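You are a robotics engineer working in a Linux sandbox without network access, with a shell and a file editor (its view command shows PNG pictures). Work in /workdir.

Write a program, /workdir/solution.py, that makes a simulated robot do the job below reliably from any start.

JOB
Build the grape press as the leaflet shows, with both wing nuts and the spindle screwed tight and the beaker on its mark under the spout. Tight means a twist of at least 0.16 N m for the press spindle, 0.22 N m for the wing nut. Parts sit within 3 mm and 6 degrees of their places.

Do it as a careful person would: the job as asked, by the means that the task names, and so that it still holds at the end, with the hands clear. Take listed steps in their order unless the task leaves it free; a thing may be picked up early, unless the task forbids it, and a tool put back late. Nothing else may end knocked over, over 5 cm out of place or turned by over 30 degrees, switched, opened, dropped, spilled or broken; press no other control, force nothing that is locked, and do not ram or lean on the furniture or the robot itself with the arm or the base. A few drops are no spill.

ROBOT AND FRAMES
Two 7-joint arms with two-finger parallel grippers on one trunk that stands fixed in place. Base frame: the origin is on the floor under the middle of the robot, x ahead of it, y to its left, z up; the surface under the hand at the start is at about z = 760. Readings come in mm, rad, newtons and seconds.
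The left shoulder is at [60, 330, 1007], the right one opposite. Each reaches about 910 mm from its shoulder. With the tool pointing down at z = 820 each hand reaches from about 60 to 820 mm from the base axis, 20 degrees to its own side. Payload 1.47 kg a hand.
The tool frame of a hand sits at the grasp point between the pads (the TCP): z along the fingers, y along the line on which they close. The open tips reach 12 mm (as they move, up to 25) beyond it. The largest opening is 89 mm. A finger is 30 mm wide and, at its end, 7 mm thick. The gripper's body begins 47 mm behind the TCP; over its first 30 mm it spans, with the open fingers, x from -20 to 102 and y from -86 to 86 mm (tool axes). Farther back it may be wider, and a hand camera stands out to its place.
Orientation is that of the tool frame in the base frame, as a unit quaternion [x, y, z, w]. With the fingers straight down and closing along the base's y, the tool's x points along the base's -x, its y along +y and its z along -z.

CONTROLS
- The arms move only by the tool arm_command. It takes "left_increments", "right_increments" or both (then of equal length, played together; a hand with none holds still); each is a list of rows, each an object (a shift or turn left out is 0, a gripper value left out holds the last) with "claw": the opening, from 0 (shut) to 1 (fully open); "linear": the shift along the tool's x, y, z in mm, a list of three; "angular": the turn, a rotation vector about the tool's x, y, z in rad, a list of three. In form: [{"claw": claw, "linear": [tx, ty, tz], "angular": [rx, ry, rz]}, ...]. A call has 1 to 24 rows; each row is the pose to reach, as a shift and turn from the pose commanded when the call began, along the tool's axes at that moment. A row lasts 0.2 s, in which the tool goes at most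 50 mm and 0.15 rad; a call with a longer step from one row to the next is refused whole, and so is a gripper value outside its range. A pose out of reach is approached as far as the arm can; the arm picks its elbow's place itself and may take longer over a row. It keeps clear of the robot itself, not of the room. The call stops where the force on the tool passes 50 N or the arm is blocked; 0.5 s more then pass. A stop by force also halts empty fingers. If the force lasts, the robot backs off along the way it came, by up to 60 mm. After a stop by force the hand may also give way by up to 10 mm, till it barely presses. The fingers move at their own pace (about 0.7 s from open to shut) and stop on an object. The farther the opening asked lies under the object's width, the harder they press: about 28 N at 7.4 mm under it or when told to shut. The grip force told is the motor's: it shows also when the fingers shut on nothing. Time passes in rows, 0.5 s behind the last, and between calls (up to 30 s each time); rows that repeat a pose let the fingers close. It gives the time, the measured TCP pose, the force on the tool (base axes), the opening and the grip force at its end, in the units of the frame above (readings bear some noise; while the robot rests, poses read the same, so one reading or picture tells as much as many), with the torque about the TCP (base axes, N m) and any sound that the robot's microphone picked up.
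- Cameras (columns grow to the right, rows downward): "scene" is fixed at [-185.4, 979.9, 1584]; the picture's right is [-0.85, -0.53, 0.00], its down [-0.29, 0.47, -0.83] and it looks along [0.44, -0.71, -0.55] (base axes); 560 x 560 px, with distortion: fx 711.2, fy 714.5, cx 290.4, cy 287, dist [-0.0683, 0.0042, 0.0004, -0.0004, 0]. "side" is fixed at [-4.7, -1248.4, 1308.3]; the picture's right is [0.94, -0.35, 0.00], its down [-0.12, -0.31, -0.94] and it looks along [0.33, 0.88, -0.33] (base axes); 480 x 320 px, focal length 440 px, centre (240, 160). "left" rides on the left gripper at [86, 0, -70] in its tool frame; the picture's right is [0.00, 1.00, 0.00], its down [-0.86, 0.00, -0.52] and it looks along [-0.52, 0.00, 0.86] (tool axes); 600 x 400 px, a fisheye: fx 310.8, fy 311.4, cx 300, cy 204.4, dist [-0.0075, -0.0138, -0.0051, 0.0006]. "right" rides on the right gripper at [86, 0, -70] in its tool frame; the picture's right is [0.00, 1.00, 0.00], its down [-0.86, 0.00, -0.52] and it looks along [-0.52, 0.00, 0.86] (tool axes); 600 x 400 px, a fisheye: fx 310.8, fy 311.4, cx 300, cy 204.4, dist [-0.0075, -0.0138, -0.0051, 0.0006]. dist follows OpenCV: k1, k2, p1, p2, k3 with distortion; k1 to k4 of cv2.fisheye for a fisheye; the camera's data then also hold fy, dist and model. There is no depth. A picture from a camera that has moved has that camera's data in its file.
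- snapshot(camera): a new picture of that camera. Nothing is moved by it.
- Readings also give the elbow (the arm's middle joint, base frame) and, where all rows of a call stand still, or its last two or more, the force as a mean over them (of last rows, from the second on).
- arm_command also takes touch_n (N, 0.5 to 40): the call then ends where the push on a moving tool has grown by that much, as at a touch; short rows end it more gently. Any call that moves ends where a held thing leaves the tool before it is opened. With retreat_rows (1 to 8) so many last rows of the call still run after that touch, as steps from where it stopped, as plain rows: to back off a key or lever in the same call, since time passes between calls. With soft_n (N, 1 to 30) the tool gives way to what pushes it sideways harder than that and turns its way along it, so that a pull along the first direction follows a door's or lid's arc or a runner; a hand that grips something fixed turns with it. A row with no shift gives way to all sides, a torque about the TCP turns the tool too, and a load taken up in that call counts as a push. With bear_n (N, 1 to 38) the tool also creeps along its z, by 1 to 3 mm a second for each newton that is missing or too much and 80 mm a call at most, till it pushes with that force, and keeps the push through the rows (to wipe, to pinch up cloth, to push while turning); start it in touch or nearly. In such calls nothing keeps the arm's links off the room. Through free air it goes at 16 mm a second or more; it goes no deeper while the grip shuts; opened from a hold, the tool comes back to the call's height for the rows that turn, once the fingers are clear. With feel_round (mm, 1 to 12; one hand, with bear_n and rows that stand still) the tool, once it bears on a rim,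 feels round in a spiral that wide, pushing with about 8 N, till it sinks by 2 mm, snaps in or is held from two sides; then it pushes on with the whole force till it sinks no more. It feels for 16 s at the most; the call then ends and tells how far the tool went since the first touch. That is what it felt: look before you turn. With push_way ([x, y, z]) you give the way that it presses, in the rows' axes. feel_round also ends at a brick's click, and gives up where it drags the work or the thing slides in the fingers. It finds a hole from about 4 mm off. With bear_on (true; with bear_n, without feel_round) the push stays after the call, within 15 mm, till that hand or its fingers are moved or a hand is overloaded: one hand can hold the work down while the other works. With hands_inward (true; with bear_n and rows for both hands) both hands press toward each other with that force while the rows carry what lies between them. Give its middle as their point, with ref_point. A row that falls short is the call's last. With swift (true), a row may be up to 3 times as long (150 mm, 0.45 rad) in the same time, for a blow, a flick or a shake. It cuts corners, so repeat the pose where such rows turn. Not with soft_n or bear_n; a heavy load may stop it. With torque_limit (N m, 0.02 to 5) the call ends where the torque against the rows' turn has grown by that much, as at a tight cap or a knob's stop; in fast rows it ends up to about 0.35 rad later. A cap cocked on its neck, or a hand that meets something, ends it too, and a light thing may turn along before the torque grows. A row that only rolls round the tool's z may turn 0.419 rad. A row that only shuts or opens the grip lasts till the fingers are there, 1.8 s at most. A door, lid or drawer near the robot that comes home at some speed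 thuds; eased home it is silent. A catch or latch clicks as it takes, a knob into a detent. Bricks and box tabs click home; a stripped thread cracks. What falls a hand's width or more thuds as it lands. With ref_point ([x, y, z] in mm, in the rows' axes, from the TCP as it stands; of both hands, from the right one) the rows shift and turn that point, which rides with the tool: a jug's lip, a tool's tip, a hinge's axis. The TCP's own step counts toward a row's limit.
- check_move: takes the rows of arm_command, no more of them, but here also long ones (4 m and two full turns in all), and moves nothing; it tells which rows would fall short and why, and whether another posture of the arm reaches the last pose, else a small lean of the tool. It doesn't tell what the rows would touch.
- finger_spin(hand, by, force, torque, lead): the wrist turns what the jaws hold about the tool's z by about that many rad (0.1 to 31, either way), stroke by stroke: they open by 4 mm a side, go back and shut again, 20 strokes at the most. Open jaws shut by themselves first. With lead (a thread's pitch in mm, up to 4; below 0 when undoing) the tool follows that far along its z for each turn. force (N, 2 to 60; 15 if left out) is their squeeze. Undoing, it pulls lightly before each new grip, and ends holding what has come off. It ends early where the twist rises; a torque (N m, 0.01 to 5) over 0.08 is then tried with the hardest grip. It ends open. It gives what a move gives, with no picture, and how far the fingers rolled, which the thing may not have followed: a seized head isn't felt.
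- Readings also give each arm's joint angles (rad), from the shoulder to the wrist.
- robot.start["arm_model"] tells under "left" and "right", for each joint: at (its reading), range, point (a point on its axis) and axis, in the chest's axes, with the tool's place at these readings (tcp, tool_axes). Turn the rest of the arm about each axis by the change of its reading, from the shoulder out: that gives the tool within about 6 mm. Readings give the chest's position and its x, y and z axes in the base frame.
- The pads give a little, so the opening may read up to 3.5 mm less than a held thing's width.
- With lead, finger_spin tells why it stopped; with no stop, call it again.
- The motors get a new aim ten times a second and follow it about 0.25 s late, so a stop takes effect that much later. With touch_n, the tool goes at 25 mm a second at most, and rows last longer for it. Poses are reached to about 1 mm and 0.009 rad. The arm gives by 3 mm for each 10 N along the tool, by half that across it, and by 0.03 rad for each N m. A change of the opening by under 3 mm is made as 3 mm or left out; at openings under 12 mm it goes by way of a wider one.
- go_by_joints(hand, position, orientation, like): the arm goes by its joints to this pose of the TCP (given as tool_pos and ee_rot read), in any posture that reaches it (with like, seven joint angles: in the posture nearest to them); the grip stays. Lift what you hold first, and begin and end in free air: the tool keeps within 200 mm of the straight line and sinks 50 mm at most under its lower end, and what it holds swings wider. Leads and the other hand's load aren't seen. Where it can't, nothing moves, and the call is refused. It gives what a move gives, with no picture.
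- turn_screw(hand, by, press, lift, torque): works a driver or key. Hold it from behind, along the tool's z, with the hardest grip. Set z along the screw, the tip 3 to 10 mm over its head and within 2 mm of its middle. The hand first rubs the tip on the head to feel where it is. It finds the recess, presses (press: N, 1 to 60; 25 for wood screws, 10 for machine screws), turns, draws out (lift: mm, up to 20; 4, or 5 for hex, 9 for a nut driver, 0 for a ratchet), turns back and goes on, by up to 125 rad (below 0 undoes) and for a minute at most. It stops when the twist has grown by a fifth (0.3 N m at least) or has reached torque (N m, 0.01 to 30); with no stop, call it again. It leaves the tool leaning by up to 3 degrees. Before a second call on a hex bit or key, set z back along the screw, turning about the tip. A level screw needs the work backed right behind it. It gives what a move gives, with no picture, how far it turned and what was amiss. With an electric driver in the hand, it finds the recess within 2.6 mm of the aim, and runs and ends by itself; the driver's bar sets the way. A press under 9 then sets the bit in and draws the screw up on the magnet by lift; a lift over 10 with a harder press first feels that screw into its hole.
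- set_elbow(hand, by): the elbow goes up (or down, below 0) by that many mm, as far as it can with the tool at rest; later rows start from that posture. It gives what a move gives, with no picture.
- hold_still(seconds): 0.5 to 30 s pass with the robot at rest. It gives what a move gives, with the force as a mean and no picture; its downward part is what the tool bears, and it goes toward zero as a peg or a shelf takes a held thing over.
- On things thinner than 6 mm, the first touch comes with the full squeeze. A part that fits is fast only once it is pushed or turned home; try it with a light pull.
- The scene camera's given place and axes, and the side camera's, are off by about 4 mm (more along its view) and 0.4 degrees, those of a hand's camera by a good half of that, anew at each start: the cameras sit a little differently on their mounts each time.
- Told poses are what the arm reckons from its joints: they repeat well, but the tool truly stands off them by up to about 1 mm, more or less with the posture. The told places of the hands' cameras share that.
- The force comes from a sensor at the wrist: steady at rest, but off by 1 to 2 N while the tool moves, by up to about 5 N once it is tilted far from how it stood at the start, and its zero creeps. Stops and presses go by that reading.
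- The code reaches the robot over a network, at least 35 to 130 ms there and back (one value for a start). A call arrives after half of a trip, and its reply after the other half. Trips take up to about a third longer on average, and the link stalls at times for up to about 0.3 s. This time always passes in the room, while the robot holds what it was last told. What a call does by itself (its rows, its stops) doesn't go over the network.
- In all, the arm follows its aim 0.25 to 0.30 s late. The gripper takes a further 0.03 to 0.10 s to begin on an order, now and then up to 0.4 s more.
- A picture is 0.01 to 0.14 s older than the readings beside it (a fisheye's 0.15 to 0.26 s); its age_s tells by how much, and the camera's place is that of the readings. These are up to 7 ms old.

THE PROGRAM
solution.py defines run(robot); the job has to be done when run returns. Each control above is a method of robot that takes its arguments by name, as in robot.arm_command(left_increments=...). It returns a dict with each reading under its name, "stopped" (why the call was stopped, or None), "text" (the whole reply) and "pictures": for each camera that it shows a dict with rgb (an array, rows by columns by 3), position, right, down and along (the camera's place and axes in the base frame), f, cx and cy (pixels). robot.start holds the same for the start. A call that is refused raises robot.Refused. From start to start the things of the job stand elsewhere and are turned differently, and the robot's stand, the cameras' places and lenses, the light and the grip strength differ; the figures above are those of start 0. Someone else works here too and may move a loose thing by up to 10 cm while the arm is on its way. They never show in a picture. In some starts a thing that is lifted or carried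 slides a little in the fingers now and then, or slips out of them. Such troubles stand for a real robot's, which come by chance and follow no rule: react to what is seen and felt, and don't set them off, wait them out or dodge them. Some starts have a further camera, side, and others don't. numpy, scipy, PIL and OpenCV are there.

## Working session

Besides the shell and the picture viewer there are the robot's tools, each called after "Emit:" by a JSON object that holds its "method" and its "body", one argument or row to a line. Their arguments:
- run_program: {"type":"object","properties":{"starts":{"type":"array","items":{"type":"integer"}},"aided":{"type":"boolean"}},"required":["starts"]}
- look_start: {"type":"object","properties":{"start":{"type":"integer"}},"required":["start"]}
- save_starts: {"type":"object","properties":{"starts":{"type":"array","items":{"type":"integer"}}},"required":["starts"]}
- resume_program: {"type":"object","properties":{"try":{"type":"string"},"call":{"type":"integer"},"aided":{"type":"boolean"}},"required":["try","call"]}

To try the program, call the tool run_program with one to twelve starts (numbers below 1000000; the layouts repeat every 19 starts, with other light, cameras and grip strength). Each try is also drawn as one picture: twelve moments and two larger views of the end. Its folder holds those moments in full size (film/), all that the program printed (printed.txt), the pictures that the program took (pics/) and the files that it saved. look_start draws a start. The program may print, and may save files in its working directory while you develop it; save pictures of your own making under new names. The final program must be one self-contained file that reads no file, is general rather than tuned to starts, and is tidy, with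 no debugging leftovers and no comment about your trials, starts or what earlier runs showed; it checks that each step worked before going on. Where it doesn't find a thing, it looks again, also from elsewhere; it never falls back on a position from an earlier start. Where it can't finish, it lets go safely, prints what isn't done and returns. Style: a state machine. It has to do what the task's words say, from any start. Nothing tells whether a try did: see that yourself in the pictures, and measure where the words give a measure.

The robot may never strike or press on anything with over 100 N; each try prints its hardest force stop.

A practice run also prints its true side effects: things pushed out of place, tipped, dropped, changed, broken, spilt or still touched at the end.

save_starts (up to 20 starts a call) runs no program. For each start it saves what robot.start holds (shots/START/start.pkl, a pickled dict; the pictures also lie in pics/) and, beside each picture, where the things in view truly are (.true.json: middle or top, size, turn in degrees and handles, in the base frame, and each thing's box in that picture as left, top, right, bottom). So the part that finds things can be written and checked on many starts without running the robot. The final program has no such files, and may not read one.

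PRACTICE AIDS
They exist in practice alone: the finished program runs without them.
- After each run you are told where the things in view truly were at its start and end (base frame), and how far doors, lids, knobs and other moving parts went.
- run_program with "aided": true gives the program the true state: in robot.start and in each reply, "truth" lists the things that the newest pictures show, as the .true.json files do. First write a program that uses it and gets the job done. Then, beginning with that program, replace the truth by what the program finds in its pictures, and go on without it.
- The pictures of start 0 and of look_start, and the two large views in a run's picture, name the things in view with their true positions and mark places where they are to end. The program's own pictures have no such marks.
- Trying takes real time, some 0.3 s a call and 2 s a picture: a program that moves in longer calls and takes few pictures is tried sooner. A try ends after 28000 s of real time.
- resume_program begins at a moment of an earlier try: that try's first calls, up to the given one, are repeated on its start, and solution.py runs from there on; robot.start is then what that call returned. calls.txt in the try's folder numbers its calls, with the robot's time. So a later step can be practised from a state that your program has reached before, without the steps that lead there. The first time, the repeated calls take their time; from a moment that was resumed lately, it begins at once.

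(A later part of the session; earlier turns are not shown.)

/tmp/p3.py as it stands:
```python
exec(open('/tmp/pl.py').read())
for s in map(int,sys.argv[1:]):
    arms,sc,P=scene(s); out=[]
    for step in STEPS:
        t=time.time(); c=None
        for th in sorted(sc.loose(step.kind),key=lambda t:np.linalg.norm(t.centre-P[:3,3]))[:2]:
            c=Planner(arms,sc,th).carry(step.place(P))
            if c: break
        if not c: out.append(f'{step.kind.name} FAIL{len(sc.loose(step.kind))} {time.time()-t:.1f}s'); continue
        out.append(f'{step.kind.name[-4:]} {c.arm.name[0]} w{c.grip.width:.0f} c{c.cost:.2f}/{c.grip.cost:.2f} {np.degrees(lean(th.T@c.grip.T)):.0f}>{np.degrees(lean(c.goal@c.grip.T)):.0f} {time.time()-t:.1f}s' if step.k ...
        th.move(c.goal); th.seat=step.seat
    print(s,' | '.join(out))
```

```bash
cd /workdir; (OPENBLAS_NUM_THREADS=1 timeout 500 python3 -u /tmp/p1.py 2 3 5 6 12 18 > /tmp/p1.out 2>&1 &) ; OPENBLAS_NUM_THREADS=1 timeout -s INT 550 python3 -u /tmp/p3.py 0 1 4 7 8 9 10 11 13 14 15 16 17 2 3 5 6 12 18 2>&1 | tail -30; cat /tmp/p1.out
```

```text
0 r0.1/0.2s | r0.3/0.1s | r0.2/0.1s | r0.4/0.3s | r0.4/0.3s | r0.3/0.2s | r0.4/0.6s | r0.4/0.5s | r0.4/0.5s | r0.5/0.5s | hoop l w7 c0.89/0.43 0>0 0.5s | ring r w7 c0.65/0.51 0>0 0.2s | nger l w24 c0.17/0.07 0>0 0.5s | yoke r w30 c0.31/0.23 0>0 0.2s | wing nut FAIL2 2.3s | wing nut FAIL2 2.4s | ndle l w46 c0.90/0.18 24>45 0.6s | aker r w48 c0.35/0.16 15>15 3.3s
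1 r0.1/0.0s | r0.2/0.0s | r0.2/0.1s | r0.4/0.3s | r0.4/0.3s | r0.4/0.2s | r0.4/0.2s | r0.2/0.1s | r0.2/0.0s | r0.3/0.1s | hoop r w7 c0.79/0.43 0>0 0.3s | ring r w7 c0.65/0.51 0>0 0.1s | nger l w24 c0.17/0.07 0>0 0.4s | yoke r w30 c0.28/0.23 0>0 0.0s | wing nut FAIL2 0.8s | wing nut FAIL2 0.7s | ndle r w46 c2.25/0.48 0>90 1.2s | aker r w48 c0.40/0.20 15>15 3.0s
4 r0.1/0.0s | r0.2/0.1s | r0.2/0.1s | r0.4/0.3s | r0.4/0.2s | r0.4/0.2s | r0.4/0.2s | r0.2/0.1s | r0.2/0.0s | r0.3/0.1s | hoop r w7 c0.80/0.43 0>0 0.5s | ring r w7 c0.65/0.51 0>0 0.2s | nger r w24 c0.13/0.07 0>0 0.1s | yoke r w30 c0.28/0.23 0>0 0.0s | wing nut FAIL2 0.8s | wing nut FAIL2 0.8s | ndle r w46 c0.45/0.06 29>30 0.1s | aker r w48 c0.30/0.11 9>30 4.0s
7 r0.1/0.0s | r0.2/0.0s | r0.2/0.1s | r0.4/0.3s | r0.4/0.3s | r0.4/0.2s | r0.4/0.3s | r0.4/0.4s | l0.5/0.5s | r0.5/0.5s | hoop r w7 c0.80/0.43 0>0 0.2s | ring r w7 c0.65/0.51 0>0 0.1s | nger l w24 c0.17/0.07 0>0 0.4s | yoke l w30 c0.38/0.23 0>0 0.1s |  nut r w40 c1.77/0.61 36>60 0.7s | wing nut FAIL1 0.3s | ndle r w46 c1.83/0.88 42>45 1.3s | aker r w48 c0.32/0.16 15>15 3.0s
8 r0.1/0.0s | r0.2/0.1s | r0.2/0.1s | r0.4/0.3s | r0.4/0.3s | r0.4/0.2s | r0.4/0.2s | r0.2/0.1s | r0.2/0.1s | r0.2/0.1s | hoop r w7 c0.79/0.43 0>0 0.2s | ring r w7 c0.72/0.71 0>0 0.2s | nger r w24 c0.17/0.07 15>15 1.2s | yoke r w30 c0.28/0.23 0>0 0.0s |  nut r w40 c1.81/0.41 51>45 0.8s | wing nut FAIL1 0.2s | ndle l w46 c1.66/0.07 6>90 3.6s | aker r w48 c0.40/0.20 15>15 3.2s
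9 r0.1/0.0s | r0.2/0.1s | r0.2/0.1s | r0.4/0.3s | r0.4/0.3s | r0.4/0.3s | r0.4/0.2s | r0.4/0.3s | r0.4/0.5s | r0.4/0.2s | hoop l w7 c0.89/0.43 0>0 0.3s | ring r w7 c0.65/0.51 0>0 0.1s | nger l w24 c0.17/0.07 0>0 0.4s | yoke r w30 c0.28/0.23 0>0 0.1s | wing nut FAIL2 1.1s | wing nut FAIL2 1.1s | ndle l w51 c1.35/0.12 30>60 1.1s | aker r w48 c0.40/0.14 15>15 3.3s
10 r0.1/0.0s | r0.2/0.0s | r0.2/0.1s | r0.4/0.3s | r0.4/0.3s | r0.4/0.2s | r0.4/0.2s | r0.2/0.1s | r0.2/0.0s | r0.3/0.1s | hoop r w7 c0.80/0.43 0>0 0.4s | ring r w7 c0.72/0.71 0>0 0.2s | nger l w24 c0.20/0.07 0>0 0.4s | yoke r w30 c0.28/0.23 0>0 0.0s | wing nut FAIL2 0.7s | wing nut FAIL2 0.7s | ndle l w51 c1.63/0.32 29>60 2.1s | aker r w48 c0.43/0.07 30>30 6.6s
11 r0.1/0.0s | r0.2/0.0s | r0.2/0.1s | r0.4/0.3s | r0.4/0.3s | r0.4/0.2s | r0.4/0.2s | r0.2/0.1s | r0.4/0.3s | r0.3/0.1s | hoop l w7 c0.70/0.40 15>15 0.7s | ring r w7 c0.65/0.51 0>0 0.2s | nger l w24 c0.47/0.07 0>0 0.4s | yoke r w30 c0.87/0.13 0>0 0.2s | wing nut FAIL2 0.6s |  nut r w40 c2.87/0.97 49>75 0.2s | ndle l w46 c1.21/0.33 28>45 0.4s | aker r w48 c0.35/0.20 2>15 0.8s
13 r0.1/0.0s | r0.2/0.1s | r0.2/0.1s | r0.4/0.3s | r0.4/0.3s | r0.4/0.2s | r0.4/0.2s | r0.3/0.2s | r0.2/0.1s | r0.2/0.1s | hoop l w7 c0.89/0.43 0>0 0.4s | ring r w7 c0.65/0.51 0>0 0.1s | nger l w24 c0.17/0.07 0>0 0.4s | yoke r w30 c0.28/0.23 0>0 0.0s |  nut r w40 c0.36/0.14 0>0 0.4s | wing nut FAIL1 0.3s | ndle l w51 c0.75/0.12 33>30 0.4s | aker r w48 c0.43/0.07 30>30 4.7s
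14 r0.1/0.1s | r0.2/0.0s | r0.2/0.1s | r0.4/0.3s | r0.4/0.3s | r0.4/0.2s | r0.4/0.2s | r0.3/0.2s | r0.4/0.5s | r0.4/0.2s | hoop l w7 c0.89/0.43 0>0 0.4s | ring r w7 c0.65/0.51 0>0 0.1s | nger l w24 c0.17/0.07 1>0 0.4s | yoke r w30 c0.28/0.23 0>0 0.0s |  nut r w40 c0.16/0.14 0>0 0.1s | wing nut FAIL1 0.3s | spindle FAIL0 0.0s | aker r w48 c0.36/0.20 5>15 0.9s
15 r0.1/0.0s | r0.2/0.0s | r0.2/0.1s | r0.4/0.3s | r0.4/0.3s | r0.4/0.2s | r0.4/0.2s | r0.2/0.1s | r0.4/0.4s | r0.3/0.2s | hoop r w7 c0.79/0.43 0>0 0.2s | ring r w7 c0.65/0.51 0>0 0.1s | nger l w24 c0.42/0.07 0>0 0.4s | yoke r w30 c0.28/0.23 0>0 0.0s |  nut r w40 c0.09/0.04 0>0 0.0s | wing nut FAIL1 0.3s | ndle l w12 c2.94/0.16 21>90 10.5s | aker r w48 c0.27/0.07 12>30 0.9s
16 r0.1/0.0s | r0.2/0.0s | r0.2/0.1s | r0.4/0.3s | r0.4/0.3s | r0.4/0.2s | r0.4/0.4s | r0.4/0.4s | r0.4/0.3s | r0.5/0.7s | hoop l w7 c0.89/0.43 0>0 0.4s | ring r w7 c0.65/0.51 0>0 0.1s | nger l w24 c0.17/0.07 0>0 0.4s | yoke r w30 c0.30/0.23 0>0 0.0s |  nut r w40 c3.22/1.07 63>60 0.4s | wing nut FAIL1 0.3s | ndle l w46 c1.15/0.06 39>30 1.4s | aker r w48 c0.40/0.20 15>15 2.7s
17 r0.1/0.0s | r0.2/0.0s | r0.2/0.1s | r0.5/0.4s | r0.4/0.3s | r0.4/0.2s | r0.4/0.3s | r0.2/0.1s | r0.4/0.4s | l0.4/0.2s | hoop r w7 c0.79/0.43 0>0 0.2s | ring r w7 c0.65/0.51 0>0 0.2s | nger l w24 c0.25/0.07 15>15 8.3s | yoke r w30 c0.38/0.23 0>0 0.1s |  nut r w40 c1.10/0.15 40>45 0.3s | wing nut FAIL1 0.2s | ndle l w51 c1.05/0.16 39>30 0.4s | aker r w48 c0.40/0.20 15>15 2.9s
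2 r0.1/0.0s | r0.2/0.1s | r0.2/0.1s | r0.4/0.3s | r0.4/0.3s | r0.4/0.2s | r0.4/0.2s | r0.4/0.7s | r0.4/0.5s | r0.4/0.2s | hoop r w7 c0.91/0.66 15>15 0.8s | ring r w7 c0.72/0.71 0>0 0.2s | nger l w24 c0.17/0.07 0>0 0.4s | yoke r w30 c0.28/0.23 0>0 0.0s | wing nut FAIL2 0.5s | wing nut FAIL2 0.5s | ndle l w12 c2.50/0.13 21>90 17.2s | aker r w48 c0.30/0.11 5>30 0.6s
3 r0.1/0.0s | r0.2/0.1s | r0.2/0.1s | r0.4/0.3s | r0.4/0.3s | r0.4/0.3s | r0.4/0.2s | r0.3/0.2s | r0.2/0.1s | r0.2/0.1s | hoop r w7 c0.91/0.66 15>15 0.6s | ring r w7 c0.65/0.51 0>0 0.2s | nger l w24 c0.17/0.07 0>0 0.4s | yoke r w30 c0.28/0.23 0>0 0.0s | wing nut FAIL2 1.0s | wing nut FAIL2 1.0s | ndle r w46 c0.64/0.07 23>45 0.2s | aker r w48 c0.42/0.07 12>30 4.0s
5 r0.1/0.0s | r0.2/0.0s | r0.2/0.1s | r0.4/0.3s | r0.4/0.3s | r0.4/0.2s | r0.4/0.2s | r0.2/0.1s | r0.4/0.3s | l0.3/0.2s | hoop r w7 c0.79/0.43 0>0 0.2s | ring r w7 c0.72/0.71 0>0 0.2s | nger l w24 c0.24/0.07 0>0 0.4s | yoke r w30 c0.28/0.23 0>0 0.0s | wing nut FAIL2 0.9s | wing nut FAIL2 0.8s | ndle l w46 c1.23/0.53 15>45 0.8s | aker r w48 c0.45/0.20 22>15 1.2s
6 r0.1/0.1s | r0.2/0.1s | r0.2/0.1s | r0.4/0.3s | r0.4/0.3s | r0.4/0.2s | r0.4/0.3s | l0.3/0.2s | l0.5/0.3s | l0.3/0.2s | hoop r w7 c0.80/0.43 0>0 0.2s | ring r w7 c0.66/0.51 0>0 0.2s | nger l w24 c0.17/0.07 0>0 0.4s | yoke l w30 c0.38/0.23 0>0 0.1s | wing nut FAIL2 0.8s | wing nut FAIL2 0.8s | spindle FAIL0 0.0s | aker r w48 c0.40/0.20 15>15 3.2s
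12 r0.1/0.0s | r0.2/0.1s | r0.2/0.1s | r0.4/0.3s | r0.4/0.2s | r0.4/0.2s | r0.4/0.2s | r0.2/0.1s | r0.2/0.0s | r0.2/0.1s | hoop r w7 c0.79/0.43 0>0 0.2s | ring r w7 c0.72/0.71 0>0 0.2s | nger r w24 c0.21/0.07 0>0 0.4s | yoke r w30 c0.28/0.23 0>0 0.0s | wing nut FAIL2 0.5s | wing nut FAIL2 0.5s | ndle l w51 c1.92/0.08 18>75 0.9s | aker r w48 c0.34/0.11 10>30 3.8s
18 r0.1/0.0s | r0.2/0.1s | r0.2/0.1s | r0.4/0.3s | r0.4/0.3s | r0.4/0.2s | r0.4/0.2s | r0.2/0.1s | r0.2/0.1s | r0.2/0.1s | hoop r w7 c0.79/0.43 0>0 0.5s | ring r w7 c0.65/0.51 0>0 0.2s | nger r w24 c0.08/0.07 0>0 0.1s | yoke r w30 c0.28/0.23 0>0 0.0s | wing nut FAIL2 0.4s | wing nut FAIL2 0.4s | ndle l w51 c0.82/0.04 27>45 1.1s | aker r w48 c0.39/0.11 13>30 4.5s
2 press [447.87 -77.04   0.07  -3.96   0.04] staves 10 nuts 2 6.0 8.8s
3 press [ 431.63 -133.02    0.02   -0.74    0.1 ] staves 10 nuts 2 5.0 8.8s
5 press [ 518.52 -131.89    0.14   -1.75    0.07] staves 10 nuts 2 6.2 10.5s
  no spindle
6 press [516.11 -53.12   0.03  -0.79   0.04] staves 10 nuts 2 5.8 10.0s
12 press [ 509.19 -204.73    0.11   -1.91    0.03] staves 10 nuts 2 5.7 9.8s
18 press [ 492.24 -236.13   -0.02   -1.43    0.09] staves 10 nuts 2 6.2 9.1s
```

```bash
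cd /workdir && ls -la . src dev && cat mk.sh && cat src/a_geom.py src/b_see.py
```

```text
.:
total 84
drwxr-xr-x  8 agent agent  4096 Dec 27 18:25 .
drwxr-xr-x 22 root  root   4096 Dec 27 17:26 ..
drwxr-xr-x  2 agent agent  4096 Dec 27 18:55 dev
-rwxr-xr-x  1 agent agent   120 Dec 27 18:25 mk.sh
drwxr-xr-x  2 agent agent  4096 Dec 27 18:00 pics
drwxr-xr-x 32 agent agent  4096 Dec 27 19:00 runs
drwxr-xr-x 21 agent agent  4096 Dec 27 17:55 shots
-rw-r--r--  1 agent agent 43843 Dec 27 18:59 solution.py
drwxr-xr-x  2 agent agent  4096 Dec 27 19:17 src
drwxr-xr-x  3 agent agent  4096 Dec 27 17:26 start0
-rw-r--r--  1 agent agent   926 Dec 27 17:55 tool_list.py

dev:
total 100
drwxr-xr-x 2 agent agent 4096 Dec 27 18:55 .
drwxr-xr-x 8 agent agent 4096 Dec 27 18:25 ..
-rw-r--r-- 1 agent agent 2495 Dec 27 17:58 cam.py
-rw-r--r-- 1 agent agent  951 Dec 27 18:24 dbg.py
-rw-r--r-- 1 agent agent  969 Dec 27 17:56 e1.py
-rw-r--r-- 1 agent agent 1890 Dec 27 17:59 e2.py
-rw-r--r-- 1 agent agent 1107 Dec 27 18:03 e3.py
-rw-r--r-- 1 agent agent 1856 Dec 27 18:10 e4.py
-rw-r--r-- 1 agent agent 1245 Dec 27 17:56 lib0.py
-rw-r--r-- 1 agent agent 2105 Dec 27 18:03 lib1.py
-rw-r--r-- 1 agent agent 1702 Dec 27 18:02 m1.py
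-rw-r--r-- 1 agent agent  759 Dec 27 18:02 m2.py
-rw-r--r-- 1 agent agent 1339 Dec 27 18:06 m3.py
-rw-r--r-- 1 agent agent 1771 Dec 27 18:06 m4.py
-rw-r--r-- 1 agent agent 4272 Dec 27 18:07 m5.py
-rw-r--r-- 1 agent agent 3917 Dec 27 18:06 meas.py
-rw-r--r-- 1 agent agent  741 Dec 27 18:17 mont.py
-rw-r--r-- 1 agent agent 4543 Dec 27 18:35 t.py
-rw-r--r-- 1 agent agent 2829 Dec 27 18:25 x1.py
-rw-r--r-- 1 agent agent 2108 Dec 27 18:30 x2.py
-rw-r--r-- 1 agent agent 3767 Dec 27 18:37 x3.py
-rw-r--r-- 1 agent agent 1310 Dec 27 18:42 x4.py
-rw-r--r-- 1 agent agent  632 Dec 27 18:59 x5.py

src:
total 92
drwxr-xr-x 2 agent agent  4096 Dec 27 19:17 .
drwxr-xr-x 8 agent agent  4096 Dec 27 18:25 ..
-rw-r--r-- 1 agent agent 10239 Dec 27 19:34 a_geom.py
-rw-r--r-- 1 agent agent 12905 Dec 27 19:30 b_see.py
-rw-r--r-- 1 agent agent  9115 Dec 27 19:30 c_kit.py
-rw-r--r-- 1 agent agent  2158 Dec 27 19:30 c_spot.py
-rw-r--r-- 1 agent agent  6921 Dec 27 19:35 d_reach.py
-rw-r--r-- 1 agent agent  4124 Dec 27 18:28 e_arm.py
-rw-r--r-- 1 agent agent  4239 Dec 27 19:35 f_scene.py
-rw-r--r-- 1 agent agent 10251 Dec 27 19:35 g_plan.py
-rw-r--r-- 1 agent agent  1601 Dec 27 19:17 h_steps.py
#!/bin/bash
cd /workdir; cat src/*.py "$@" > solution.py; python3 -c "import ast;ast.parse(open('solution.py').read())"
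"""Builds the grape press: staves, hoop, ring, plunger, yoke, wing nuts, spindle, beaker.

Lengths are in mm, angles in rad, poses are 4 x 4 matrices in the robot's base frame.
"""
import functools
import itertools
import math

import cv2
import numpy as np
from scipy import sparse
from scipy.spatial import ConvexHull
from scipy.spatial.transform import Rotation

EX, EY, EZ = np.eye(3)
TABLE = 760.0
BOARD = 770.0


# ---------------------------------------------------------------- poses

def unit(v):
    v = np.asarray(v, float)
    return v / (np.linalg.norm(v, axis=-1, keepdims=True) + 1e-12)


def cross(a, b):
    return a[..., [1, 2, 0]] * b[..., [2, 0, 1]] - a[..., [2, 0, 1]] * b[..., [1, 2, 0]]


def rot(vector):
    return cv2.Rodrigues(np.asarray(vector, float))[0]


def rotvec(matrix):
    m = matrix
    axis = np.array([m[2, 1] - m[1, 2], m[0, 2] - m[2, 0], m[1, 0] - m[0, 1]]) / 2
    sine, cosine = math.sqrt(axis @ axis), (m[0, 0] + m[1, 1] + m[2, 2] - 1) / 2
    if cosine < -0.99:
        return Rotation.from_matrix(m[:3, :3]).as_rotvec()
    return axis * math.atan2(sine, cosine) / (sine + 1e-15)


def pose(position=(0, 0, 0), matrix=None):
    out = np.eye(4)
    out[:3, 3] = position
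    if matrix is not None:
        out[:3, :3] = matrix
    return out


def flat(x, y, z, yaw=0.0):
    return pose((x, y, z), rot(EZ * yaw))


def turn(vector):
    return pose(matrix=rot(vector))


def inv(T):
    return pose(-T[:3, :3].T @ T[:3, 3], T[:3, :3].T)


def apply(T, points):
    return np.asarray(points, float) @ T[:3, :3].T + T[:3, 3]


def shifted(T, by):
    return pose(T[:3, 3] + by, T[:3, :3])


def nudged(T, twist, about):
    """T, shifted by twist[:3] and turned by twist[3:] about a point."""
    return pose(about + twist[:3]) @ turn(twist[3:]) @ pose(-about) @ T


def yaw_of(T):
    return math.atan2(T[1, 0], T[0, 0])


def tilt_of(T):
    return math.acos(np.clip(T[2, 2], -1, 1))


def wrap(angle, period=2 * math.pi):
    return (angle + period / 2) % period - period / 2


def apart(A, B):
    """Distance and angle between two poses."""
    return np.linalg.norm(A[:3, 3] - B[:3, 3]), np.linalg.norm(rotvec(inv(A) @ B))


def frame(position, z, x):
    """The pose with this z axis whose x axis is nearest to x."""
    z = unit(z)
    y = unit(np.cross(z, x))
    return pose(position, np.column_stack([np.cross(y, z), y, z]))


def between(A, B, share):
    return pose(A[:3, 3] + share * (B[:3, 3] - A[:3, 3]), A[:3, :3] @ rot(share * rotvec(inv(A) @ B)))


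def grid(*axes):
    return np.stack(np.meshgrid(*axes, indexing='ij'), -1).reshape(-1, len(axes)).astype(float)


def span(half, step):
    return np.arange(-int(half / step), int(half / step) + 1) * step


def circle(radius, z=0.0, n=24, phase=0.0):
    a = phase + np.arange(n) * 2 * math.pi / n
    return np.column_stack([radius * np.cos(a), radius * np.sin(a), np.full(n, float(z))])


# ---------------------------------------------------------------- shapes

class Solid:
    """A convex body: its corners and its faces as half spaces."""

    def __init__(self, corners, planes=None):
        self.corners = np.asarray(corners, float)
        if planes is None:
            planes = ConvexHull(self.corners).equations
            planes = planes[np.unique(planes.round(4), axis=0, return_index=True)[1]]
        self.planes = planes
        self.centre = (self.corners.min(0) + self.corners.max(0)) / 2
        self.radius = np.linalg.norm(self.corners - self.centre, axis=1).max()

    def at(self, T):
        normals = self.planes[:, :3] @ T[:3, :3].T
        return Solid(apply(T, self.corners), np.column_stack([normals, self.planes[:, 3] - normals @ T[:3, 3]]))

    def distance(self, points):
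        return (points @ self.planes[:, :3].T + self.planes[:, 3]).max(-1)

    def hides(self, points, eye, grow=-0.4):
        """Which points lie behind this body as seen from the eye."""
        way = points - eye
        t = np.clip(way @ (self.centre - eye) / (way * way).sum(1), 0, 1)
        near = np.linalg.norm(eye + way * t[:, None] - self.centre, axis=1) < self.radius + max(grow, 0)
        if near.any():
            start = self.planes[:, :3] @ eye + self.planes[:, 3] - grow
            slope = way[near] @ self.planes[:, :3].T
            t = -start / np.where(np.abs(slope) < 1e-9, 1e-9, slope)
            enter = np.where(slope < -1e-9, t, 0).max(1)
            leave = np.where(slope > -1e-9, t, 1).min(1)
            near[near] = np.maximum(enter, 0) < np.minimum(leave, 1)
        return near


def block(x0, x1, y0, y1, z0, z1):
    return Solid(list(itertools.product((x0, x1), (y0, y1), (z0, z1))))


def drum(radius, z0, z1, top=None, n=16):
    return Solid(np.vstack([circle(radius, z0, n), circle(top or radius, z1, n)]))


def skin(solid, step, radius=0.0):
    """Balls spread over the surface of a convex solid."""
    points = []
    for corners in solid.corners[ConvexHull(solid.corners).simplices]:
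        n = math.ceil(2 * np.linalg.norm(corners - np.roll(corners, 1, 0), axis=1).max() / step)
        shares = grid(range(n + 1), range(n + 1))
        shares = shares[shares.sum(1) <= n] / n
        points.append(corners[0] + shares @ (corners[1:] - corners[0]))
    points = np.vstack([solid.corners, *points])
    points = points[np.unique(np.floor(points / step), axis=0, return_index=True)[1]]
    return np.column_stack([points, np.full(len(points), radius)])


class Shape:
    """What a thing looks like (points on its edges) and the room it takes (convex solids).

    An edge row holds: point, direction, the normals of the two faces that meet there, and
    whether the faces blend, so that the edge shows only as an outline.
    """

    def __init__(self, step=3.0):
        self.step = step
        self.edges = np.zeros((0, 13))
        self.solids = []

    def add(self, points, ways, n1, n2, smooth=False):
        points = np.atleast_2d(points)
        columns = [np.broadcast_to(unit(v), points.shape) for v in (ways, n1, n2)]
        rows = np.hstack([points, *columns, np.full((len(points), 1), float(smooth))])
        self.edges = np.vstack([self.edges, rows])
        return self

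    def line(self, a, b, n1=EZ, n2=EZ, smooth=False):
        a, b = np.array(a, float), np.array(b, float)
        n = max(2, round(np.linalg.norm(b - a) / self.step))
        return self.add(a + np.outer((np.arange(n) + 0.5) / n, b - a), b - a, n1, n2, smooth)

    def outline(self, corners):
        for a, b in zip(corners, np.roll(corners, -1, 0)):
            self.line(a, b)
        return self

    def rim(self, radius, z, up=1, out=1, at=(0, 0, 0)):
        """A circular edge between a level face (up: 1 or -1) and a wall (out: 1, -1, or 0 for none)."""
        radial = circle(1, 0, max(16, 4 * round(1.6 * radius / self.step)))
        wall = radial * out if out else EZ * up
        return self.add(radial * radius + EZ * z + at, np.cross(EZ, radial), EZ * up, wall)

    def wall(self, radius, z0, z1, top=None, at=(0, 0, 0), n=48):
        top = top or radius
        lean = EZ * (radius - top) / (z1 - z0)
        sides = [circle(1, 0, n, s * math.pi / n) + lean for s in (-1, 1)]
        low, high = circle(radius, z0, n) + at, circle(top, z1, n) + at
        count = max(2, round((z1 - z0) / self.step))
        for share in (np.arange(count) + 0.5) / count:
            self.add(low + share * (high - low), high - low, *sides, smooth=True)
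        return self

    def cylinder(self, radius, z0, z1, at=(0, 0, 0), ends=(True, True)):
        self.wall(radius, z0, z1, at=at)
        for z, up, wanted in zip((z0, z1), (-1, 1), ends):
            if wanted:
                self.rim(radius, z, up, at=at)
        return self.fill(drum(radius, z0, z1).at(pose(at)))

    def prism(self, corners, z0, z1, T=np.eye(4), foot=True):
        """A convex polygon (anticlockwise), drawn out along z and placed at T."""
        low, high = [np.column_stack([corners, np.full(len(corners), z)]) for z in (z0, z1)]
        normals = unit(np.cross(np.roll(low, -1, 0) - low, EZ))
        part = Shape(self.step)
        for i, normal in enumerate(normals):
            j = (i + 1) % len(low)
            part.line(high[i], high[j], EZ, normal).line(low[j], high[j], normal, normals[j])
            if foot:
                part.line(low[i], low[j], -EZ, normal)
        return self.join(part.fill(Solid(np.vstack([low, high]))), T)

    def box(self, x0, x1, y0, y1, z0, z1, foot=True):
        return self.prism([(x0, y0), (x1, y0), (x1, y1), (x0, y1)], z0, z1, foot=foot)

    def stack(self, *levels):
        """A convex body through rectangles, each given as half length, half width and height."""
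        rings = [np.array([(-x, -y, z), (x, -y, z), (x, y, z), (-x, y, z)]) for x, y, z in levels]
        sides = [unit(np.cross(np.roll(a, -1, 0) - a, b - a)) for a, b in zip(rings, rings[1:])]
        faces = [[-EZ] * 4, *sides, [EZ] * 4]
        for i in range(4):
            for k in range(len(rings)):
                self.line(rings[k][i], rings[k][(i + 1) % 4], faces[k][i], faces[k + 1][i])
            for k, side in enumerate(sides):
                self.line(rings[k][i], rings[k + 1][i], side[i], side[i - 1])
        return self.fill(Solid(np.vstack(rings)))

    def fill(self, *solids):
        self.solids += solids
        return self

    def join(self, other, T=np.eye(4)):
        rows = other.edges.copy()
        rows[:, :3] = apply(T, rows[:, :3])
        for i in (3, 6, 9):
            rows[:, i:i + 3] = rows[:, i:i + 3] @ T[:3, :3].T
        self.edges = np.vstack([self.edges, rows])
        return self.fill(*self.bodies(T, other))

    def bodies(self, T, other=None):
        return [s.at(T) for s in (other or self).solids]

    def facing(self, eyes):
        """For each eye (in the shape's own frame), which edge rows are turned towards it."""
        a, b = [eyes @ n.T - (n * self.edges[:, :3]).sum(1) for n in (self.edges[:, 6:9], self.edges[:, 9:12])]
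        return np.where(self.edges[:, 12] > 0, a * b < 0, np.maximum(a, b) > 4)

    def seen_from(self, eye):
        rows = self.edges[self.facing(eye)]
        for solid in self.solids:
            rows = rows[~solid.hides(rows[:, :3], eye)]
        return rows


# ---------------------------------------------------------------- seeing

MOUNT = frame((86, 0, -70), (-0.517, 0, 0.856), EY)
LOOSE = (10, 10, 10, 0.4, 0.4, 0.4)
LEVEL = (10, 10, 0.1, 1e-4, 1e-4, 0.2)


def finger_tip(gap):
    """How far the fingers reach beyond the TCP at an opening."""
    return math.sqrt(60 ** 2 - (gap / 2 - 8.5) ** 2) - 35.7


def finger_bodies(gap):
    """The fingers and the palm, as far as they block the hand camera's view."""
    tip, bodies = finger_tip(gap), [block(-30, 30, -55, 55, -150, -47)]
    for s in (-1, 1):
        side = [(0, 1), (7.5, 1), (14, -28), (14, -46), (0, -46)]
        bodies.append(Solid([(x, s * (gap / 2 + y), tip + z) for x in (-16, 16) for y, z in side]))
        bodies.append(block(-30, 19, s * (gap / 2 - 2), s * 90, -80, tip - 42))
    return bodies


class Camera:
    """A hand's camera. Its mount is put right by looking at the press from several sides."""

    def __init__(self):
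        self.mount = MOUNT.copy()


class View:
    """One fisheye picture, with the pose of the tool that carried the camera."""

    def __init__(self, picture, camera, tool, gap):
        self.camera, self.tool = camera, tool
        self.rgb = np.asarray(picture['rgb'])
        self.size = np.array(self.rgb.shape[1::-1])
        self.focal = np.array([picture['f'], picture.get('fy', picture['f'])])
        self.centre = np.array([picture['cx'], picture['cy']])
        self.dist = np.asarray(picture['dist'], float)
        gain = 150 / np.percentile(self.rgb[60:-100, 100:-100].max(2), 80)
        self.tone = cv2.GaussianBlur(np.sqrt(self.rgb.astype(np.float32) * np.float32(gain) + 8), (0, 0), 0.6)
        self.fingers = [s.at(tool) for s in finger_bodies(gap)]
        self.maps = {}

    @property
    def pose(self):
        return self.tool @ self.camera.mount

    def project(self, points, at=None):
        at = self.pose if at is None else at
        c = (points - at[:3, 3]) @ at[:3, :3]
        r = np.hypot(c[..., 0], c[..., 1]) + 1e-9
        t = np.arctan2(r, c[..., 2])
        scale = t * np.polyval([*self.dist[3::-1], 1], np.minimum(t * t, 2)) / r
        return c[..., :2] * scale[..., None] * self.focal + self.centre

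    def rays(self, uv, at=None):
        at = self.pose if at is None else at
        xy = (uv - self.centre) / self.focal
        t = bent = np.linalg.norm(xy, axis=-1, keepdims=True) + 1e-9
        for _ in range(6):
            t = bent / np.polyval([*self.dist[3::-1], 1], t * t)
        return np.concatenate([xy * np.sin(t) / bent, np.cos(t)], -1) @ at[:3, :3].T

    def within(self, uv):
        return ((uv > 4) & (uv < self.size - 5)).all(-1) & (np.linalg.norm(uv - self.centre, axis=-1) < 305)

    def shows(self, points, blockers=()):
        """Which points (n x 3) are in the picture and hidden neither by the fingers nor by the blockers."""
        eye, clear = self.pose[:3, 3], self.within(self.project(points))
        for solid in (*self.fingers, *blockers):
            if clear.any():
                clear[clear] = ~solid.hides(points[clear], eye)
        return clear

    def read(self, image, uv):
        index = np.clip(np.rint(uv).astype(int), 0, self.size - 1)
        return image[index[..., 1], index[..., 0]]

    def cached(self, key, make):
        if key not in self.maps:
            self.maps[key] = make()
        return self.maps[key]

    def thin_edges(self):
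        """The picture's edges, one pixel wide, as complex numbers: twice the angle of their normal."""
        gx, gy = [cv2.Sobel(self.tone, cv2.CV_32F, *d, scale=1 / 8) for d in ((1, 0), (0, 1))]
        twice = cv2.GaussianBlur(np.dstack([(gx * gx - gy * gy).sum(2), 2 * (gx * gy).sum(2)]), (0, 0), 0.7)
        twice = twice[..., 0] + 1j * twice[..., 1]
        strength, angle = np.sqrt(np.abs(twice)).astype(np.float32), np.angle(twice) / 2
        v, u = np.indices(strength.shape, np.float32)
        ridge = np.ones(strength.shape, bool)
        for s in (-1, 1):
            ridge &= strength >= cv2.remap(strength, (u + s * np.cos(angle)).astype(np.float32),
                                           (v + s * np.sin(angle)).astype(np.float32), cv2.INTER_LINEAR)
        floor = 0.04 + 1.2 * np.median(strength)
        return np.clip((strength - floor) / 0.3, 0, 1) * ridge * np.exp(2j * angle)

    def field(self, blur):
        """The edges, spread out so that a shape still scores when it is a few pixels off."""
        def make():
            edges = self.cached('edges', self.thin_edges)
            spread = cv2.GaussianBlur(np.dstack([edges.real, edges.imag]).astype(np.float32), (0, 0), blur)
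            spread *= 2.5 * blur
            return (spread / np.maximum(1, np.linalg.norm(spread, axis=2, keepdims=True))).reshape(-1, 2).T.copy()
        return self.cached(('field', blur), make)

    def corners(self):
        """How much edges of differing directions crowd round each pixel, from 0 to 1."""
        def make():
            edges = self.cached('edges', self.thin_edges)
            parts = cv2.GaussianBlur(np.dstack([edges.real, edges.imag, np.abs(edges)]).astype(np.float32), (0, 0), 6)
            return np.clip((parts[..., 2] - np.hypot(parts[..., 0], parts[..., 1])) / 0.12, 0, 1)
        return self.cached('corners', make)

    def tint(self, name):
        """Where the picture has a colour, from 0 to 1."""
        def make():
            hue, pure, light = cv2.split(cv2.cvtColor((self.tone ** 2 - 8) / 150, cv2.COLOR_RGB2HSV))
            green = (hue > 75) & (hue < 185) & (pure > 0.14)
            mask = {'red': ((hue < 19) | (hue > 335)) & (pure > 0.35),
                    'warm': (hue > 19) & (hue < 58) & (pure > 0.2),
                    'black': (light < 0.52) & (pure < 0.62) & ~green,
                    'grey': (light > 0.35) & (pure < 0.42) & ~green,
                    'white': (light > 0.8) & (pure < 0.3) & ~green,
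                    'blue': (hue > 185) & (hue < 300) & (pure > 0.12)}[name]
            return cv2.GaussianBlur(mask.astype(np.float32), (0, 0), 1.0)
        return self.cached(name, make)

    def nearest_edges(self, uv, along, reach):
        """Looks across each expected edge; gives the offset of the edge found and how clear it is."""
        across = along[:, ::-1] * (-1, 1)
        steps = np.arange(-reach - 1.5, reach + 1.6, 0.5)
        lines = uv[:, None] + across[:, None] * steps[:, None]
        strips = [cv2.remap(self.tone, (lines + k * along[:, None]).astype(np.float32), None, cv2.INTER_LINEAR)
                  for k in (-1, 0, 1)]
        profile = sum(strips) / 3
        slope = np.linalg.norm(profile[:, 3:] - profile[:, :-3], axis=2)
        lengthwise = np.linalg.norm(strips[2] - strips[0], axis=2) * 0.75
        steps = (steps[3:] + steps[:-3]) / 2
        peak = (slope[:, 1:-1] >= slope[:, 2:]) & (slope[:, 1:-1] > slope[:, :-2])
        peak &= lengthwise[:, 2:-3] + lengthwise[:, 3:-2] < 1.4 * slope[:, 1:-1]
        merit = peak * np.minimum(slope[:, 1:-1], 2.5) * np.exp(-(steps[1:-1] / reach) ** 2)
        i, row = merit.argmax(1) + 1, np.arange(len(uv))
        before, top, after = slope[row, i - 1], slope[row, i], slope[row, i + 1]
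        offset = steps[i] + np.clip(0.25 * (before - after) / np.minimum(before - 2 * top + after, -1e-6), -0.25, 0.25)
        return offset, np.clip((top - 0.2) / 0.7, 0, 1) * (merit.max(1) > 0)


class Fit:
    """Draws a shape onto its edges in some pictures.

    give: how far (mm, rad) the pose is expected to be off, along and about the given axes.
    """

    def __init__(self, shape, T, views, give=LOOSE, axes=np.eye(3), blockers=(), camera=None):
        self.shape, self.T, self.views, self.blockers, self.camera = shape, T, views, blockers, camera
        self.axes = np.kron(np.eye(2), axes)
        self.stiffness = 1 / np.array([*give, 3, 3, 3, 0.01, 0.01, 0.01, *(0.3, 0.3, 0.3, 1e-3, 1e-3, 1e-3) * len(views)])
        self.moved = np.zeros(len(self.stiffness))
        self.middle = shape.edges[:, :3].mean(0)
        self.match = self.evidence = 0.0
        self.seen = [None] * len(views)

    def eye(self, k):
        view = self.views[k]
        return nudged(view.pose, self.moved[12 + 6 * k:18 + 6 * k], view.pose[:3, 3])

    def measure(self, k, reach, anew):
        """The visible edge points of one view: place, plane normal per pixel, offset, clearness, length."""
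        view, eye = self.views[k], self.eye(k)
        if anew:
            rows = self.shape.seen_from(apply(inv(self.T), eye[:3, 3]))
            self.seen[k] = rows[view.shows(apply(self.T, rows[:, :3]), self.blockers)]
        points, ways = apply(self.T, self.seen[k][:, :3]), self.seen[k][:, 3:6] @ self.T[:3, :3].T
        if not len(points):
            return points, points, *np.zeros((3, 0))
        uv = view.project(points, eye)
        along = view.project(points + ways, eye) - uv
        offset, clear = view.nearest_edges(uv, unit(along), reach)
        normal = np.cross(unit(points - eye[:3, 3]), ways)
        length = np.linalg.norm(normal, axis=1)
        normal = unit(normal)
        gain = ((view.project(points + normal, eye) - uv) * unit(along)[:, ::-1] * (-1, 1)).sum(1)
        return points, normal * gain[:, None], offset, clear, length

    def step(self, reach, anew):
        middle, blocks, offsets, weights = apply(self.T, self.middle), [], [], []
        for k, view in enumerate(self.views):
            points, normal, offset, clear, length = self.measure(k, reach, anew)
            rows = np.zeros((len(points), len(self.moved)))
            rows[:, :6] = np.hstack([normal, np.cross(points - middle, normal)]) @ self.axes
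            own = -np.hstack([normal, np.cross(points - view.pose[:3, 3], normal)])
            rows[:, 12 + 6 * k:18 + 6 * k] = own
            if view.camera is self.camera:
                rows[:, 6:12] = own @ np.kron(np.eye(2), view.tool[:3, :3])
            blocks.append(rows), offsets.append(offset), weights.append(clear * length)
        rows, offset, weight = np.vstack(blocks), np.concatenate(offsets), np.concatenate(weights)
        change, scale = np.zeros(len(self.moved)), 0.15 + reach / 5
        for widen in (2, 1, 1):
            trust = weight / (1 + ((rows @ change - offset) / (scale * widen)) ** 2) / (0.6 + reach / 4) ** 2
            change = np.linalg.solve(rows.T @ (rows * trust[:, None]) + np.diag(self.stiffness ** 2),
                                     rows.T @ (offset * trust) - self.stiffness ** 2 * self.moved)
        self.moved += change
        self.T = nudged(self.T, self.axes @ change[:6], middle)
        if self.camera:
            self.camera.mount = nudged(self.camera.mount, change[6:12], self.camera.mount[:3, 3])

    def run(self, *reaches):
        """Gives itself, with match (the share of the edges that were found) and evidence (their length)."""
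        for i, reach in enumerate(reaches):
            self.step(reach, i % 2 == 0)
        found = total = 0.0
        for k in range(len(self.views)):
            _, _, offset, clear, length = self.measure(k, 1.5, True)
            found += (length * np.minimum(1, 2 * clear) * np.exp(-(offset / 1.1) ** 4)).sum()
            total += length.sum()
        self.match = found / (total + 4)
        self.evidence = (found - 0.4 * total) * self.shape.step
        return self


def sweep(shape, middle, views, centre, rotations, shifts, blur):
    """Scores a shape, its middle near a centre, for every rotation (rows) and shift (columns)."""
    scores = np.zeros((len(rotations), len(shifts)), np.float32)
    for view in views:
        which, row = np.nonzero(shape.facing((view.pose[:3, 3] - centre) @ rotations + middle))
        points = centre + np.einsum('nij,nj->ni', rotations[which], shape.edges[row, :3] - middle)
        uv = view.project(points)
        keep = view.within(uv)
        if not keep.any():
            continue
        which, row, points, uv = which[keep], row[keep], points[keep], uv[keep]
        _, first, column = np.unique(np.rint(uv) @ (1, view.size[0]), return_index=True, return_inverse=True)
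        slope = view.project(points[first, None] + np.eye(3)) - uv[first, None]
        ways = np.einsum('nij,nj->ni', rotations[which], shape.edges[row, 3:6])
        along = np.einsum('ni,ni->n', ways, (slope @ (1, 1j) / np.linalg.norm(slope, axis=(1, 2))[:, None])[column])
        twice = -along ** 2 / (np.abs(along) + 1e-9)
        u, v = [np.clip(np.rint(uv[first, i, None] + slope[..., i] @ shifts.T), 0, view.size[i] - 1) for i in (0, 1)]
        index = (u + v * view.size[0]).astype(np.int32)
        for field, values in zip(view.field(blur), (twice.real, twice.imag)):
            weights = sparse.csr_matrix((values.astype(np.float32), (which, column)), (len(rotations), len(first)))
            scores += weights @ field[index]
        scores -= 0.2 * np.bincount(which, np.abs(along), len(rotations))[:, None]
    return scores
```

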